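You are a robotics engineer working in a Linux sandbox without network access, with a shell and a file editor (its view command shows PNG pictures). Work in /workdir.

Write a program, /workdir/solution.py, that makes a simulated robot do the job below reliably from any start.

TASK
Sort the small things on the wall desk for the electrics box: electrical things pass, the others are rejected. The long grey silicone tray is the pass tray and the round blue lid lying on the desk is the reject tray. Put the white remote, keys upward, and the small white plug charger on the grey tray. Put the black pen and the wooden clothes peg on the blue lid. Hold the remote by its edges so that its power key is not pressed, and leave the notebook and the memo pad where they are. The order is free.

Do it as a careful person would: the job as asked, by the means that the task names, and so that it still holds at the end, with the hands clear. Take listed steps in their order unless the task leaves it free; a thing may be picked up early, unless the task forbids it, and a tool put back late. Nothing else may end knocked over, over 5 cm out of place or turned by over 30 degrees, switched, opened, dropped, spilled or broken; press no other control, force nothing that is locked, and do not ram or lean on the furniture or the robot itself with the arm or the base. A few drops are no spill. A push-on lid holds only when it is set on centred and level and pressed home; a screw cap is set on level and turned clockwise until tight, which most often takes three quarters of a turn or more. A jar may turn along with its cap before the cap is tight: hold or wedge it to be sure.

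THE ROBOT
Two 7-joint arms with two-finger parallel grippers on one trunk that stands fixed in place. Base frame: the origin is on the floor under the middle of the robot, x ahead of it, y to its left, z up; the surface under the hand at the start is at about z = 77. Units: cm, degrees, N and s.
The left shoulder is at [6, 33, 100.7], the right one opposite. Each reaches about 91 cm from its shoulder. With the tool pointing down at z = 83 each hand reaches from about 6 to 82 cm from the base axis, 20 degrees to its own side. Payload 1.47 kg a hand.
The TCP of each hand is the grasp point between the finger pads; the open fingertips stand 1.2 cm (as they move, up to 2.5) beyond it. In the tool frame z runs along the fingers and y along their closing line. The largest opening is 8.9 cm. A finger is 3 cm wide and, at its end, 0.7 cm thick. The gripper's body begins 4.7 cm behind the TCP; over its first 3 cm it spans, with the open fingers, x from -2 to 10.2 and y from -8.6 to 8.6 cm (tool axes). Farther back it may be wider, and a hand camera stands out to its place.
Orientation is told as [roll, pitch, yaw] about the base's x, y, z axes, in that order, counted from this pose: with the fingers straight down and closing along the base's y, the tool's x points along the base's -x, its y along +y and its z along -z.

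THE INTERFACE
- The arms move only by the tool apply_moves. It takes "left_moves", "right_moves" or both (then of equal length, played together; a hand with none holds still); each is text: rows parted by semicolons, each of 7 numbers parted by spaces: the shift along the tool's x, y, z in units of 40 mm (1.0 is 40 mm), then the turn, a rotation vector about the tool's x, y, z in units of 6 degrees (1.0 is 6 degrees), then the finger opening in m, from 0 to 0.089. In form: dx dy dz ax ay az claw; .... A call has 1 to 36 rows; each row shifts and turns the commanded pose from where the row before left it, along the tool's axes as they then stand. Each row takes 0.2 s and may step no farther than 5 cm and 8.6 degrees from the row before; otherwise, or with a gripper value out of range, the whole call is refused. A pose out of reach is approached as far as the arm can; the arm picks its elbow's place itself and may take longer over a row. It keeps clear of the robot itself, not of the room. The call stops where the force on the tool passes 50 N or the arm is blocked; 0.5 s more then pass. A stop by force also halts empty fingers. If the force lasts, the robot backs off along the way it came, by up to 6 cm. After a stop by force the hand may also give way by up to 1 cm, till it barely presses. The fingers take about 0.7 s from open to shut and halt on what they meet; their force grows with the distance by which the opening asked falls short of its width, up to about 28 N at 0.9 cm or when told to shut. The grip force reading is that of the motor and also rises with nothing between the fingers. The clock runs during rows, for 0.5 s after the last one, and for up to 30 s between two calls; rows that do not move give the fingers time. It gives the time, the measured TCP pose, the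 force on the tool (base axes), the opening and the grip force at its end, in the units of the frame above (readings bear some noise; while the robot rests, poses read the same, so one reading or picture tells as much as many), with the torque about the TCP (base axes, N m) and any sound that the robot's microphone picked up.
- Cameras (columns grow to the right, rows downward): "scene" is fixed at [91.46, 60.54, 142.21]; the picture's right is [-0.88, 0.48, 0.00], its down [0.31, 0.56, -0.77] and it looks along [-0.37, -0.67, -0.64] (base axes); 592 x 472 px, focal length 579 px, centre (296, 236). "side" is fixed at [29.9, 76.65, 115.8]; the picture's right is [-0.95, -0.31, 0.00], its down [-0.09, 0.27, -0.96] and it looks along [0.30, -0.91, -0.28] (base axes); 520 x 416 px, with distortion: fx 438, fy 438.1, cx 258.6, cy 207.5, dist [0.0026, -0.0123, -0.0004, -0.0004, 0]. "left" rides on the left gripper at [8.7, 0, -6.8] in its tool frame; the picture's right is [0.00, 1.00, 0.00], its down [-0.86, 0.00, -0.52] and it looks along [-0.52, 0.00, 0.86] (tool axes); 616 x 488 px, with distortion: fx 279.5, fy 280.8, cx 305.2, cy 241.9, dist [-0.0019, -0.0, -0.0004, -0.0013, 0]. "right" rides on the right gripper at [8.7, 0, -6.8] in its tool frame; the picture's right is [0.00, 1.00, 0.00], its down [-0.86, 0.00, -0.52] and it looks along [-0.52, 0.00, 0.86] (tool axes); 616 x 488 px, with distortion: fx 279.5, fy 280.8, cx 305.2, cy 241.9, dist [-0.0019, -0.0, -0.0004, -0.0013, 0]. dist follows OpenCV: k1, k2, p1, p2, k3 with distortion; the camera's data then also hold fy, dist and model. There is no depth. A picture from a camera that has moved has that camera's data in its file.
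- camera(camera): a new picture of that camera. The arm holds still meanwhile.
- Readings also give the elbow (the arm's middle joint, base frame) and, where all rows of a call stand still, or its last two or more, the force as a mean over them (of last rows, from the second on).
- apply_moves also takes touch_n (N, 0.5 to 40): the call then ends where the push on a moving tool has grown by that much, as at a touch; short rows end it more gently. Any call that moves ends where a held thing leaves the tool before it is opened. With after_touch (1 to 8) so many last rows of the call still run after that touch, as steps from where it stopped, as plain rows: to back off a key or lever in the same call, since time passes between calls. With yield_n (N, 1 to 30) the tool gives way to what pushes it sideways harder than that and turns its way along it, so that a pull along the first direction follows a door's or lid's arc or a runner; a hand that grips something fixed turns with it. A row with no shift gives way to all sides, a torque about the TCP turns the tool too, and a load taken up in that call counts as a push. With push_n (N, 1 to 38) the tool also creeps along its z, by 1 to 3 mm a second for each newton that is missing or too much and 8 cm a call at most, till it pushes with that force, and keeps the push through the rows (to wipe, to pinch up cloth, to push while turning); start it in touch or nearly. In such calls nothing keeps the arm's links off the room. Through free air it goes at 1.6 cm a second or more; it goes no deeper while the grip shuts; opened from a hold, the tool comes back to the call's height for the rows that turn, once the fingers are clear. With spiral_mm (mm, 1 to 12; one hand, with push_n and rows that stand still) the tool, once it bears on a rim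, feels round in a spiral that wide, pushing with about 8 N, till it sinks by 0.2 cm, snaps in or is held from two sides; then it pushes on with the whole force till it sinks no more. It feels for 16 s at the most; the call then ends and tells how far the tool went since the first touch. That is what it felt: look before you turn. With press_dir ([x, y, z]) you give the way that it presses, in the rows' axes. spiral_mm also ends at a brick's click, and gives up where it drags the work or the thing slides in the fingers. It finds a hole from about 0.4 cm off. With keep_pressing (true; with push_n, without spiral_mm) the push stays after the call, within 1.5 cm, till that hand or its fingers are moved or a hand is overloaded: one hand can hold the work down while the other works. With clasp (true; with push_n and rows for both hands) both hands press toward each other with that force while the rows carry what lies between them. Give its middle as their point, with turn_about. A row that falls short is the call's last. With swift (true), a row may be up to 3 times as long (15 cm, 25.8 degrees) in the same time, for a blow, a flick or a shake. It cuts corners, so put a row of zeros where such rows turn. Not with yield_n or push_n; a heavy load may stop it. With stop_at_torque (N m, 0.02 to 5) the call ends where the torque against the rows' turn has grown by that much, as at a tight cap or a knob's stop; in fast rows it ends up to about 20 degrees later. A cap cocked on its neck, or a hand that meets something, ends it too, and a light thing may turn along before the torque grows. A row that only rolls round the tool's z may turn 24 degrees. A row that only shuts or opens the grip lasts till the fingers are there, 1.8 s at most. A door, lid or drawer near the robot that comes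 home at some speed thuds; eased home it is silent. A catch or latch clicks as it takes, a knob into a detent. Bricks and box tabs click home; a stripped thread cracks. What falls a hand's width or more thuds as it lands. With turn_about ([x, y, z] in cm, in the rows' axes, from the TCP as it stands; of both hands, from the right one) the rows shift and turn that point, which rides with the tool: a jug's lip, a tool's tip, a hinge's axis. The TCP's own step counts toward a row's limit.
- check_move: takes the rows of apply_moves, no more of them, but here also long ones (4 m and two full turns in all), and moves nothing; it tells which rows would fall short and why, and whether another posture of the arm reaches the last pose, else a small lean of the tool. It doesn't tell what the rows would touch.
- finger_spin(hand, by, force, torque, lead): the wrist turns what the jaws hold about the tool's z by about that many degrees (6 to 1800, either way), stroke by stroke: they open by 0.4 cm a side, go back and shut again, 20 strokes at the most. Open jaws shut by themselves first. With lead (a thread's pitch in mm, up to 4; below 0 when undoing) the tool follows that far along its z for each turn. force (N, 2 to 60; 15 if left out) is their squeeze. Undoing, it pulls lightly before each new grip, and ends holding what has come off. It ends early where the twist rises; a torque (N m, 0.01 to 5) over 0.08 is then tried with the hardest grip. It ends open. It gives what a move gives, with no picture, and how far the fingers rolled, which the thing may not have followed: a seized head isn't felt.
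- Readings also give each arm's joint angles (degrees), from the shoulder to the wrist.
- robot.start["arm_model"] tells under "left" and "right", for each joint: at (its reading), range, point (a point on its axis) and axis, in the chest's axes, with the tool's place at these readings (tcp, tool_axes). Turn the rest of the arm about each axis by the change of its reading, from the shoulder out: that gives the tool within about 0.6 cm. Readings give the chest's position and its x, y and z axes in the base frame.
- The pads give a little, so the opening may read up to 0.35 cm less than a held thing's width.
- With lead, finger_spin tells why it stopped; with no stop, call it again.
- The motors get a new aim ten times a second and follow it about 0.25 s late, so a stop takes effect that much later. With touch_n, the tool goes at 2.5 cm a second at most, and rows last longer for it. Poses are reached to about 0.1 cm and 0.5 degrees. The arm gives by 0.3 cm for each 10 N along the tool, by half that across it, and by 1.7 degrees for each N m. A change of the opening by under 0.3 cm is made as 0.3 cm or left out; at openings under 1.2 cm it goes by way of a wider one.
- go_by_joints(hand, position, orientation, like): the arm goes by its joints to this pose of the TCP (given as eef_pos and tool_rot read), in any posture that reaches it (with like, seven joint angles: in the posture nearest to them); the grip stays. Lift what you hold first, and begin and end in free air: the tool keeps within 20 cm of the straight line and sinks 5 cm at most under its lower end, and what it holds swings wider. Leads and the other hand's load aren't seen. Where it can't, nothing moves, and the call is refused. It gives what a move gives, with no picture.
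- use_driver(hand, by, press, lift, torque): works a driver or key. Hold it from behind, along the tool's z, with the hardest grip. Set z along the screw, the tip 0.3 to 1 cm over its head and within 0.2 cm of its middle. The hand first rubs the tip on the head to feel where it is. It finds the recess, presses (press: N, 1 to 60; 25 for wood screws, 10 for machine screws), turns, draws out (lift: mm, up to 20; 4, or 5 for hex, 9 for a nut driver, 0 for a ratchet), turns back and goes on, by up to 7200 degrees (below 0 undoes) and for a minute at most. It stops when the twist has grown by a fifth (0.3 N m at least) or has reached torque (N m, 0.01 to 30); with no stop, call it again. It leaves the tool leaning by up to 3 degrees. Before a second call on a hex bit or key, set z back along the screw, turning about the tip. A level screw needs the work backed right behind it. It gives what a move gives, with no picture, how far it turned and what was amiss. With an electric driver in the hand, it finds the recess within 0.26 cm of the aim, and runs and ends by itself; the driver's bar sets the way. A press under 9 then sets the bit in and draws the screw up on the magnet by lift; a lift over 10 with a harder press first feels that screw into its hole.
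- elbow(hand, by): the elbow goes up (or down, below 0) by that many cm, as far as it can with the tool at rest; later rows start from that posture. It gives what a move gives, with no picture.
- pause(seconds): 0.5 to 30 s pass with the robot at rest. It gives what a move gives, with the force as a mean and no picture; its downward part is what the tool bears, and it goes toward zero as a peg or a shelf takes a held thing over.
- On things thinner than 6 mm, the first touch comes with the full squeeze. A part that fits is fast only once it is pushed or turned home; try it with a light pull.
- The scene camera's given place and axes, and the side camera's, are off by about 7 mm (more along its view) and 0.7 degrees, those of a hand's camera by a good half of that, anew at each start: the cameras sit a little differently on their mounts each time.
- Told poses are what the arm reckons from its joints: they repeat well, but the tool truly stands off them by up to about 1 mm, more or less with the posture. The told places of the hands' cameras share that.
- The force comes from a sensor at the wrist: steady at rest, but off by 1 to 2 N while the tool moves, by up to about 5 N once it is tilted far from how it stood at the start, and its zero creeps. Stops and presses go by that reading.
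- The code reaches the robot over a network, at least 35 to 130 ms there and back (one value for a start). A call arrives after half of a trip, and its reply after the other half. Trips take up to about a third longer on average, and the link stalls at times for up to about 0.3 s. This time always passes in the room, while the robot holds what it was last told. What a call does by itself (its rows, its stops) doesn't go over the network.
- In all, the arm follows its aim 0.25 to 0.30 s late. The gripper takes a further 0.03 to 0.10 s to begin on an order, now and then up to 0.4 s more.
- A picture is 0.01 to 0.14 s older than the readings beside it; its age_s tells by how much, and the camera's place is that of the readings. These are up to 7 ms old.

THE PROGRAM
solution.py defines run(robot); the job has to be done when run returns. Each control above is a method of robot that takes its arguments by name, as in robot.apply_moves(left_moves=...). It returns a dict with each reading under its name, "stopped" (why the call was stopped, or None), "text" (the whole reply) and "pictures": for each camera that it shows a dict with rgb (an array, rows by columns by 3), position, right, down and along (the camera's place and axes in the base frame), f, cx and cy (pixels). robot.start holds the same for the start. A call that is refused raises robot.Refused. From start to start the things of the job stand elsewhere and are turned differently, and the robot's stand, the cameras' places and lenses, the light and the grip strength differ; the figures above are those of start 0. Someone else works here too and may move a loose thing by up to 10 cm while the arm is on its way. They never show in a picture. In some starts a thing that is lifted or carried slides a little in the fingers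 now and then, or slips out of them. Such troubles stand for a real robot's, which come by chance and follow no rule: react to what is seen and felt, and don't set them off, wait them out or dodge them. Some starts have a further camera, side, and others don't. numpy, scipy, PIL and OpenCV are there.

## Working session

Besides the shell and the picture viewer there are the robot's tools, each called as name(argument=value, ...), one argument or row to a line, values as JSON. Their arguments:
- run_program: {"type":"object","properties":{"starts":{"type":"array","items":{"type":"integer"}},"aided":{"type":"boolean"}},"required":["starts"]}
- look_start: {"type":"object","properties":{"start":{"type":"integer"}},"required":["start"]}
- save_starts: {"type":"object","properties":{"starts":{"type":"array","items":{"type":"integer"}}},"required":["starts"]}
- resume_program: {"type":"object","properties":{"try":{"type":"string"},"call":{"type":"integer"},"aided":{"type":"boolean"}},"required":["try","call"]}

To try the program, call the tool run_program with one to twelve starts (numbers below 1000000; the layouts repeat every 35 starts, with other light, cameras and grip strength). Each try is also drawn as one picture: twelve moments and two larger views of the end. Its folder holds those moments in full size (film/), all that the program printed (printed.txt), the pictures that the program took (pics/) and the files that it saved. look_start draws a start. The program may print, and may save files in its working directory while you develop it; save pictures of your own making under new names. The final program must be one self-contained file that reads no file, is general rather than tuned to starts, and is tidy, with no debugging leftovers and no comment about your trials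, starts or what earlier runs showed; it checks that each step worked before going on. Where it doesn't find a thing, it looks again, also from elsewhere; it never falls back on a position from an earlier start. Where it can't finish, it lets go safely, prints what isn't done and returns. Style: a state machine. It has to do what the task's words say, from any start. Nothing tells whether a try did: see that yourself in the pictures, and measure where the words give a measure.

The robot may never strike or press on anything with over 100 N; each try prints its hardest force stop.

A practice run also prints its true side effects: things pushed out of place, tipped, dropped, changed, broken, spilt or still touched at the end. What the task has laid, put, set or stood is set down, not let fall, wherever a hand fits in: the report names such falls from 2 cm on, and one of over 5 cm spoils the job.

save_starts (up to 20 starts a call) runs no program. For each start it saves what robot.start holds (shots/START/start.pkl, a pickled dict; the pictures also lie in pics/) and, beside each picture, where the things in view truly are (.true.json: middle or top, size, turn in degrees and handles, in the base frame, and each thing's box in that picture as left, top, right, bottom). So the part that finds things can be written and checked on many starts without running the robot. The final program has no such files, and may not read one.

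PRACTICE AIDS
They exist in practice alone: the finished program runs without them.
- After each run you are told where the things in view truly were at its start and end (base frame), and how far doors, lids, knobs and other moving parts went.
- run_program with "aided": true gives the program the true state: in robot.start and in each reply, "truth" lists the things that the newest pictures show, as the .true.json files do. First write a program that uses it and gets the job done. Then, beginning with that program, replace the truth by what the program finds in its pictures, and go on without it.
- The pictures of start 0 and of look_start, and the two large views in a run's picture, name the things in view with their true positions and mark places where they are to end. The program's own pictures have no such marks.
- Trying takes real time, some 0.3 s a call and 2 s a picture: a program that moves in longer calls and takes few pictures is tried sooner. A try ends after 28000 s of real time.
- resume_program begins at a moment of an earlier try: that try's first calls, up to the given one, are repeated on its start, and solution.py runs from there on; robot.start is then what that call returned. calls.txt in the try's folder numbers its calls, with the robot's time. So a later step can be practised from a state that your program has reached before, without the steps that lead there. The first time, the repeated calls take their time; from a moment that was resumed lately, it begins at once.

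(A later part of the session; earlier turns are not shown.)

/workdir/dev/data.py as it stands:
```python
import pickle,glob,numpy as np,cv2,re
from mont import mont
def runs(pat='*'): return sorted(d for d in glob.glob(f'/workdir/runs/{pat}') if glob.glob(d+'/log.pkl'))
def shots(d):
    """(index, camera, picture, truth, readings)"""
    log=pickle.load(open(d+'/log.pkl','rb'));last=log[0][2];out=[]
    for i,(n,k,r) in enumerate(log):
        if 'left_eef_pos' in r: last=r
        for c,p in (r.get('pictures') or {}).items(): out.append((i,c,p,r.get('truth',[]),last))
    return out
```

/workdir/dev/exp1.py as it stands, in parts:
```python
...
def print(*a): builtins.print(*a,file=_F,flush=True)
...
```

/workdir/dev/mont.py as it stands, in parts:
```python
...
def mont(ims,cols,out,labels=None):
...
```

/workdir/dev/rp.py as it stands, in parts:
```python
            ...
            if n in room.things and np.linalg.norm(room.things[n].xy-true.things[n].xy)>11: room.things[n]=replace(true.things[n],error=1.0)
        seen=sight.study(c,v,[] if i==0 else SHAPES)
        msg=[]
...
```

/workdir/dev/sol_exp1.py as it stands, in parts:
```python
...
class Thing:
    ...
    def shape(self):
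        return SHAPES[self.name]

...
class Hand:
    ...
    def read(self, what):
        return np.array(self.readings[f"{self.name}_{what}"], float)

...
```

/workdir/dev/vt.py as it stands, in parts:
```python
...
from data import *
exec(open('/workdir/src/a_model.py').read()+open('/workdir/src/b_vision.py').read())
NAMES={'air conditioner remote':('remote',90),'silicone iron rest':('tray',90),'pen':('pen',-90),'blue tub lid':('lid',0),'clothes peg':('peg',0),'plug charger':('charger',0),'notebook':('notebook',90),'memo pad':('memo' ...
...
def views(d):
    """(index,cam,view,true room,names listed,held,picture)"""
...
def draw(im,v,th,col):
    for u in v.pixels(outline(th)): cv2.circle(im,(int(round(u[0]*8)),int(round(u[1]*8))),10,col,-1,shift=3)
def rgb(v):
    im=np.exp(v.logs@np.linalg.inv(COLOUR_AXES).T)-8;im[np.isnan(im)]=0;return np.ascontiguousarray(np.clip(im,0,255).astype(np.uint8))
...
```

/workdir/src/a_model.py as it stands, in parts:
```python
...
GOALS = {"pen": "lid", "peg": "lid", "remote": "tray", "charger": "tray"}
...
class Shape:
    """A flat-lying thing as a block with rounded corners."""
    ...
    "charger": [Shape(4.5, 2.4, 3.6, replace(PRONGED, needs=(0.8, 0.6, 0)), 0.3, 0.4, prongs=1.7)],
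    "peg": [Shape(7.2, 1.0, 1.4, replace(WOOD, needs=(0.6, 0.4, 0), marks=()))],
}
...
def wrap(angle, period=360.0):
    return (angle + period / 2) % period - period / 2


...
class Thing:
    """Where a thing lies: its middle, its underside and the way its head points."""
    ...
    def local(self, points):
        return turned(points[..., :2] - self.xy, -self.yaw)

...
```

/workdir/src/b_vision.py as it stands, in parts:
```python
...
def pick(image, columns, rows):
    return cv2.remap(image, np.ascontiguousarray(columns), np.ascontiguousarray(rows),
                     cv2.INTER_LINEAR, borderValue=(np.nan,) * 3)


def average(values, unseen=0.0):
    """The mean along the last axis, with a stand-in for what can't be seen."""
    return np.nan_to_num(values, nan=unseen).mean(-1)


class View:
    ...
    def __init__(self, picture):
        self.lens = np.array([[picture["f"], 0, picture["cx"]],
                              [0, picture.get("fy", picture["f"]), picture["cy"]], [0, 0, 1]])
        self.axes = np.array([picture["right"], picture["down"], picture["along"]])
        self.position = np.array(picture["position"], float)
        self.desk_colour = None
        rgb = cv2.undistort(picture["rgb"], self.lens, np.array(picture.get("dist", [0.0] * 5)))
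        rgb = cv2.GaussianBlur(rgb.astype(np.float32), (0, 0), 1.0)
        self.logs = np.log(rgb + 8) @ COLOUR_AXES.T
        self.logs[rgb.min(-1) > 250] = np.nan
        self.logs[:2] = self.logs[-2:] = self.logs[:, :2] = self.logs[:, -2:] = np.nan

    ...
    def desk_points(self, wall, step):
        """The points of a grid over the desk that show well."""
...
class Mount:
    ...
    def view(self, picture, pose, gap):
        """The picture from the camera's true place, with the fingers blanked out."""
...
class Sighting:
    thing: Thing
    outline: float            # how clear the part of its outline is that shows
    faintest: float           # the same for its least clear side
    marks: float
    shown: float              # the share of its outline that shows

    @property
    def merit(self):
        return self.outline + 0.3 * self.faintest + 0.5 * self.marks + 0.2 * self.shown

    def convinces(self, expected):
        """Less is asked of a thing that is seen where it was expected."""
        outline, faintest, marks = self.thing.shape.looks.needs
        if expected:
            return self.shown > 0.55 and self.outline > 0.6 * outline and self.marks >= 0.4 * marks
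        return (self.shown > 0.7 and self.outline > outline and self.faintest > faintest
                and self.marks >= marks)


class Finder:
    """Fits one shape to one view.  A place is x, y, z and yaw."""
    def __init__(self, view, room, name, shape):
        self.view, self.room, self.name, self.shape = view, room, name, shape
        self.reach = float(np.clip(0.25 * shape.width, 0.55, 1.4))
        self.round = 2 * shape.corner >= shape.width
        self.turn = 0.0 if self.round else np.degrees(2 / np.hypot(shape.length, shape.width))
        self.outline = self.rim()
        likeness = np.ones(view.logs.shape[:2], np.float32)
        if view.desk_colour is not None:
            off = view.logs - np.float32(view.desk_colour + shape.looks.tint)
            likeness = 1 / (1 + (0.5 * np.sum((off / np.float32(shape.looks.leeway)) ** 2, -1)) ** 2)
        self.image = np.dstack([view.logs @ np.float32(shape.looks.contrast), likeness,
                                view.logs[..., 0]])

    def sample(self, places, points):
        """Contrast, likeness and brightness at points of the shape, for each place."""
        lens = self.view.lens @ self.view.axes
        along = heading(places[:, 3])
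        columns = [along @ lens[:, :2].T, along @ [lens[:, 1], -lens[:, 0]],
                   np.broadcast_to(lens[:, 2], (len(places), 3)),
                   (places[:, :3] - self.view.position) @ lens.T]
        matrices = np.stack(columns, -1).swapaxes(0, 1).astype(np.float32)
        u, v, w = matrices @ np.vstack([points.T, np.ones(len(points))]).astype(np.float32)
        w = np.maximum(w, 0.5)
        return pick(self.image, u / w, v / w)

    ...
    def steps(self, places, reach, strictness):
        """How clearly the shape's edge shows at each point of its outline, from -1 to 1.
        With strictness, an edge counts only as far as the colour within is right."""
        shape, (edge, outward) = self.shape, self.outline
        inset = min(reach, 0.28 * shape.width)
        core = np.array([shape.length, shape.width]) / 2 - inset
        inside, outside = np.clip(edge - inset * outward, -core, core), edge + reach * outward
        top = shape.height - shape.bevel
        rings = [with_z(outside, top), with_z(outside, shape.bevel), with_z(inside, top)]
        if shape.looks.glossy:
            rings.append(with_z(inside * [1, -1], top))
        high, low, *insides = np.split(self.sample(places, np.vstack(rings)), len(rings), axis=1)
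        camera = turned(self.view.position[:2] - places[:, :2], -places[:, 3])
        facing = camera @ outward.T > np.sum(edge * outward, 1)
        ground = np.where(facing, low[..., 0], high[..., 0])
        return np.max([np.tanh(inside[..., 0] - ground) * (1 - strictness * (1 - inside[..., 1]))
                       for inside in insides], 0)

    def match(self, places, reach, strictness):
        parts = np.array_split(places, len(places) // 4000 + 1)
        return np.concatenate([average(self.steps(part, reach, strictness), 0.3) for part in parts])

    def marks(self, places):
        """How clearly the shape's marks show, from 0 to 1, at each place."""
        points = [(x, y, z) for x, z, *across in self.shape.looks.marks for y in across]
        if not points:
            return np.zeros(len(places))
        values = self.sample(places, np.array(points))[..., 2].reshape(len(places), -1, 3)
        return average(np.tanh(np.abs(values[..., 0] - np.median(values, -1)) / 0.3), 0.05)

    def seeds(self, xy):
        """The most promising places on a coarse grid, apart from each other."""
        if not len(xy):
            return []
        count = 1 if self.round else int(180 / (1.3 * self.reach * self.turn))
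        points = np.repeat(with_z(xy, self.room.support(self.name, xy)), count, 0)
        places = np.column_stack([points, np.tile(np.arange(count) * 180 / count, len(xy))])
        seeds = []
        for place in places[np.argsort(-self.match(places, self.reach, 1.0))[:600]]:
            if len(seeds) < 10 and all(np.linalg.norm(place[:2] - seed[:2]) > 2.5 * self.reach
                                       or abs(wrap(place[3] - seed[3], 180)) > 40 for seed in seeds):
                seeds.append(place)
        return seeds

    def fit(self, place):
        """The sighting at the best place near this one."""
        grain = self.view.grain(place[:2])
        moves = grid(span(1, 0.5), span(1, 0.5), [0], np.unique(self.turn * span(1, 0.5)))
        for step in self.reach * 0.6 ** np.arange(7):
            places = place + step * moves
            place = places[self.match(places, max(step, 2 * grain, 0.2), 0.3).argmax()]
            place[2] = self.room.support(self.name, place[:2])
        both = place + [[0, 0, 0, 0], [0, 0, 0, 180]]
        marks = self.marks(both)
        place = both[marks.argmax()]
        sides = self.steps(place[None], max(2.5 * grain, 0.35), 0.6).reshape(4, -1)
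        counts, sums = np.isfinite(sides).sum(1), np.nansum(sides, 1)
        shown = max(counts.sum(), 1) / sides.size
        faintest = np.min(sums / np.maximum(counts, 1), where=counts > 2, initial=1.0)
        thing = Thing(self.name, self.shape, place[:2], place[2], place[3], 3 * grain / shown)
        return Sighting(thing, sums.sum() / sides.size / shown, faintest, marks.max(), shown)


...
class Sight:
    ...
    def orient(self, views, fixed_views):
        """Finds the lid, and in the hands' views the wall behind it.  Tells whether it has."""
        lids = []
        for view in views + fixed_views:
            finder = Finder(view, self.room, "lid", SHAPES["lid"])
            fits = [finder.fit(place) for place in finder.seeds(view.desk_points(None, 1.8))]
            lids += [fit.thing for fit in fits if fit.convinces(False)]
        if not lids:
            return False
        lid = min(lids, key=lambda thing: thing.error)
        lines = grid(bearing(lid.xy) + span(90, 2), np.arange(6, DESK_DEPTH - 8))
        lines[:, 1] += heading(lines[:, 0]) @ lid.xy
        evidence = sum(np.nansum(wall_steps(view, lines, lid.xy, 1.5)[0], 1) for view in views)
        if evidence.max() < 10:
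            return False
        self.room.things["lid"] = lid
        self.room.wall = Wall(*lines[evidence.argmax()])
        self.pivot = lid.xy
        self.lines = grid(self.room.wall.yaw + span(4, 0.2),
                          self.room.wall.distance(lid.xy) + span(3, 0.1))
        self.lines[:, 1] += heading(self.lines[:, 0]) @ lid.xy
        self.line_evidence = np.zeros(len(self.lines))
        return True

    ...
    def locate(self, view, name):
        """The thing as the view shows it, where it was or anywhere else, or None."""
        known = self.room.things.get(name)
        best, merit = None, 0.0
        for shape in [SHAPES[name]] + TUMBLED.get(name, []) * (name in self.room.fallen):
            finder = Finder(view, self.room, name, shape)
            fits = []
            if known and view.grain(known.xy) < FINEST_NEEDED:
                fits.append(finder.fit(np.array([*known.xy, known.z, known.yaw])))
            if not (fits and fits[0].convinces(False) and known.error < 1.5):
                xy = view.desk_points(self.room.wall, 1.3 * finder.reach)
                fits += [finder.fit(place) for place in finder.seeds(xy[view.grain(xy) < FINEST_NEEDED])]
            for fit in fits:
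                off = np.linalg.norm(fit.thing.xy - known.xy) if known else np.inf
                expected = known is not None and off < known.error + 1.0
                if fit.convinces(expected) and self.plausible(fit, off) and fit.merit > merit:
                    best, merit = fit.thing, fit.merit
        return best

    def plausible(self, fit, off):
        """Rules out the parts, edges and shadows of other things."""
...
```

View /workdir/dev/m.png

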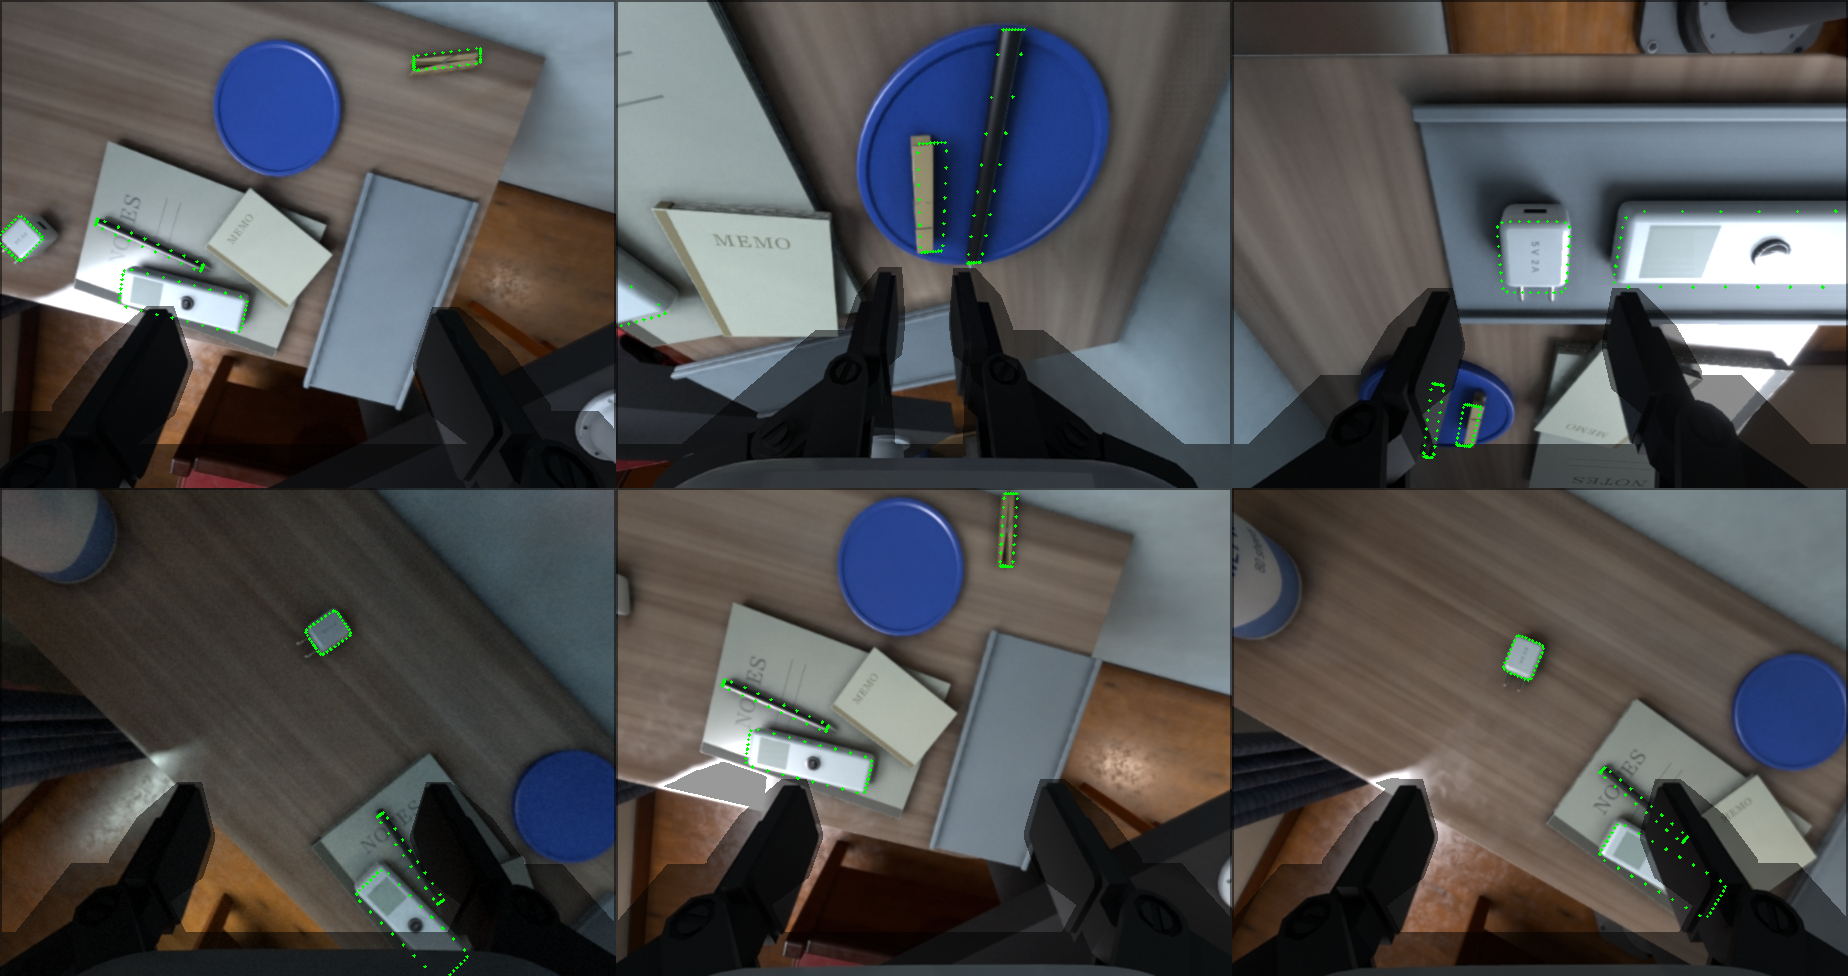

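```bash
cd /workdir/src; python - <<'E'
s=open('b_vision.py').read()
s=s.replace("borderValue=(np.nan,) * 3","borderValue=(np.nan,) * 4")
s=s.replace("        self.logs[rgb.min(-1) > 250] = np.nan\n","        self.glare = rgb.min(-1) > 245\n")
s=s.replace('''        self.image = np.dstack([view.logs @ np.float32(shape.looks.contrast), likeness,
                                view.logs[..., 0]])''','''        contrast = view.logs @ np.float32(shape.looks.contrast)
        self.image = np.dstack([contrast, likeness, view.logs[..., 0],
                                np.where(view.glare, np.float32(np.nan), contrast)])''')
s=s.replace('"""Contrast, likeness and brightness at points of the shape, for each place."""','"""Contrast, likeness, brightness and contrast out of glare at points of the\n        shape, for each place."""')
s=s.replace("np.where(facing, low[..., 0], high[..., 0])","np.where(facing, low[..., 3], high[..., 3])")
s=s.replace('''    def match(self, places, reach, strictness):
        parts = np.array_split(places, len(places) // 4000 + 1)
        return np.concatenate([average(self.steps(part, reach, strictness), 0.3) for part in parts])

''','')
s=s.replace('''        seeds = []
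        for place in places[np.argsort(-self.match(places, self.reach, 1.0))[:600]]:''','''        scores = [average(self.steps(part, self.reach, 1.0), 0.3)
                  for part in np.array_split(places, len(places) // 4000 + 1)]
        seeds = []
        for place in places[np.argsort(-np.concatenate(scores))[:600]]:''')
s=s.replace("            place = places[self.match(places, max(step, 2 * grain, 0.2), 0.3).argmax()]\n","            steps = self.steps(places, max(step, 2 * grain, 0.2), 0.3)\n            place = places[average(steps, 0.55).argmax()]\n")
s=s.replace('''        thing = Thing(self.name, self.shape, place[:2], place[2], place[3], 3 * grain / shown)
        return Sighting(thing, sums.sum() / sides.size / shown, faintest, marks.max(), shown)''','''        error = 3 * grain + 4 * (1 - shown) ** 2
        return Sighting(Thing(self.name, self.shape, place[:2], place[2], place[3], error),
                        sums.sum() / sides.size / shown, faintest, marks.max(), shown,
                        counts.min() > 2)''')
s=s.replace("    shown: float              # the share of its outline that shows\n","    shown: float              # the share of its outline that shows\n    whole: bool               # some of each side shows\n")
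s=s.replace("return (self.shown > 0.7 and self.outline > outline and self.faintest > faintest\n                and self.marks >= marks)","return (self.whole and self.shown > 0.7 and self.outline > outline\n                and self.faintest > faintest and self.marks >= marks)")
s=s.replace("lids += [fit.thing for fit in fits if fit.convinces(False)]","lids += [fit.thing for fit in fits if fit.outline > 0.8 and fit.shown > 0.55]")
s=s.replace('''                if fit.convinces(expected) and self.plausible(fit, off) and fit.merit > merit:
                    best, merit = fit.thing, fit.merit''','''                worth = fit.merit + 0.15 * expected
                if worth > merit and fit.convinces(expected) and self.plausible(fit, off):
                    best, merit = fit.thing, worth''')
open('b_vision.py','w').write(s)
s=open('a_model.py').read()
s=s.replace("Shape(7.2, 1.0, 1.4,","Shape(7.2, 1.0, 1.3,")
open('a_model.py','w').write(s)
s=open('../dev/rp.py').read()
s=s.replace("        seen=sight.study","        room.fallen|={n for n in GOALS if true.things[n].error>10}\n        seen=sight.study")
open('../dev/rp.py','w').write(s)
E
cd ../dev; (python rp.py 0 > o0.txt 2>&1 & python rp.py 1 > o1.txt 2>&1; wait); cat o0.txt o1.txt | grep -v "end wall"
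```

```text
s/004_start0 True lid 0.51 wall yaw 0.5 off -0.22
/005_start17 True lid 0.23 wall yaw 1.0 off -0.04
     3 left ['miss peg 0.16']
     21 right ['BAD pen 4.7 6']
     60 left ['miss tray 0.09']
s/005_start6 True lid 0.12 wall yaw 1.6 off -0.19
     3 left ['BAD pen 1.0 2']
     5 left ['BAD pen 0.9 -10']
/007_start11 True lid 0.23 wall yaw 0.7 off 0.04
s/007_start3 True lid 0.83 wall yaw -1.2 off -0.12
s/007_start7 True lid 1.63 wall yaw 1.4 off -0.63
s/007_start9 True lid 0.83 wall yaw 1.7 off 0.21
/005_start10 True lid 0.34 wall yaw 0.7 off -1.48
s/005_start4 True lid 1.26 wall yaw -0.5 off -1.38
     3 left ['BAD remote 0.3 6']
     60 right ['miss memo 0.11']
s/007_start1 True lid 0.92 wall yaw 0.6 off -0.13
     3 left ['miss memo 0.13']
s/007_start2 True lid 0.66 wall yaw 0.9 off -1.86
     3 left ['miss remote 0.17', 'miss memo 0.13']
s/007_start5 True lid 1.11 wall yaw 0.9 off 0.40
s/007_start8 True lid 0.76 wall yaw -1.4 off -0.49
```

```bash
cd /workdir/dev; cat > t6.py <<'E'
from vt import *
np.set_printoptions(precision=2,suppress=True,linewidth=200)
ims=[]
for d,k,n in (('005_start17',21,'pen'),('005_start6',5,'pen'),('007_start2',3,'remote'),('007_start1',3,'memo')):
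    for i,c,v,room,listed,held,p in views('/workdir/runs/'+d):
        if i==k:
            th=room.things[n];F=Finder(v,room,n,th.shape);im=cv2.addWeighted(rgb(v),.6,p['rgb'],.6,0)
            fits=[F.fit(np.array([*th.xy,th.z,th.yaw]))]+sorted([F.fit(s) for s in F.seeds(v.desk_points(room.wall,1.3*F.reach))],key=lambda f:-f.merit)[:2]
            for f,col in zip(fits,((0,255,0),(255,0,0),(0,255,255))):
                print(d,n,th.local(f.thing.xy),'%.0f'%wrap(f.thing.yaw-th.yaw),np.array([f.merit,f.outline,f.faintest,f.marks,f.shown]),f.whole);draw(im,v,f.thing,col)
            ims.append(im)
mont(ims,2,'m.png')
E
python t6.py
```

```text
005_start17 pen [0.58 0.66] -1 [1.25 0.92 0.89 0.   0.34] False
005_start17 pen [2.65 0.58] 178 [1.24 0.9  0.88 0.   0.38] False
005_start17 pen [2.66 0.61] 178 [1.23 0.89 0.88 0.   0.38] False
005_start6 pen [-0.52  0.51] 3 [1.26 0.91 0.86 0.   0.47] False
005_start6 pen [-0.53  0.56] -176 [1.26 0.91 0.86 0.   0.47] False
005_start6 pen [ 5.07 -1.61] -172 [0.88 0.63 0.38 0.   0.69] False
007_start2 remote [0.17 0.16] 7 [1.39 0.95 0.94 0.05 0.66] False
007_start2 remote [0.18 0.14] 7 [1.39 0.95 0.94 0.05 0.66] False
007_start2 remote [8.42 0.64] -77 [1.21 0.72 0.46 0.47 0.59] False
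007_start1 memo [ 0.15 -0.33] -1 [1.11 0.73 0.62 0.   1.  ] True
007_start1 memo [0.03 0.05] 1 [0.93 0.64 0.31 0.   1.  ] True
007_start1 memo [-1.35 -2.11] 97 [0.63 0.4  0.12 0.   1.  ] True
```

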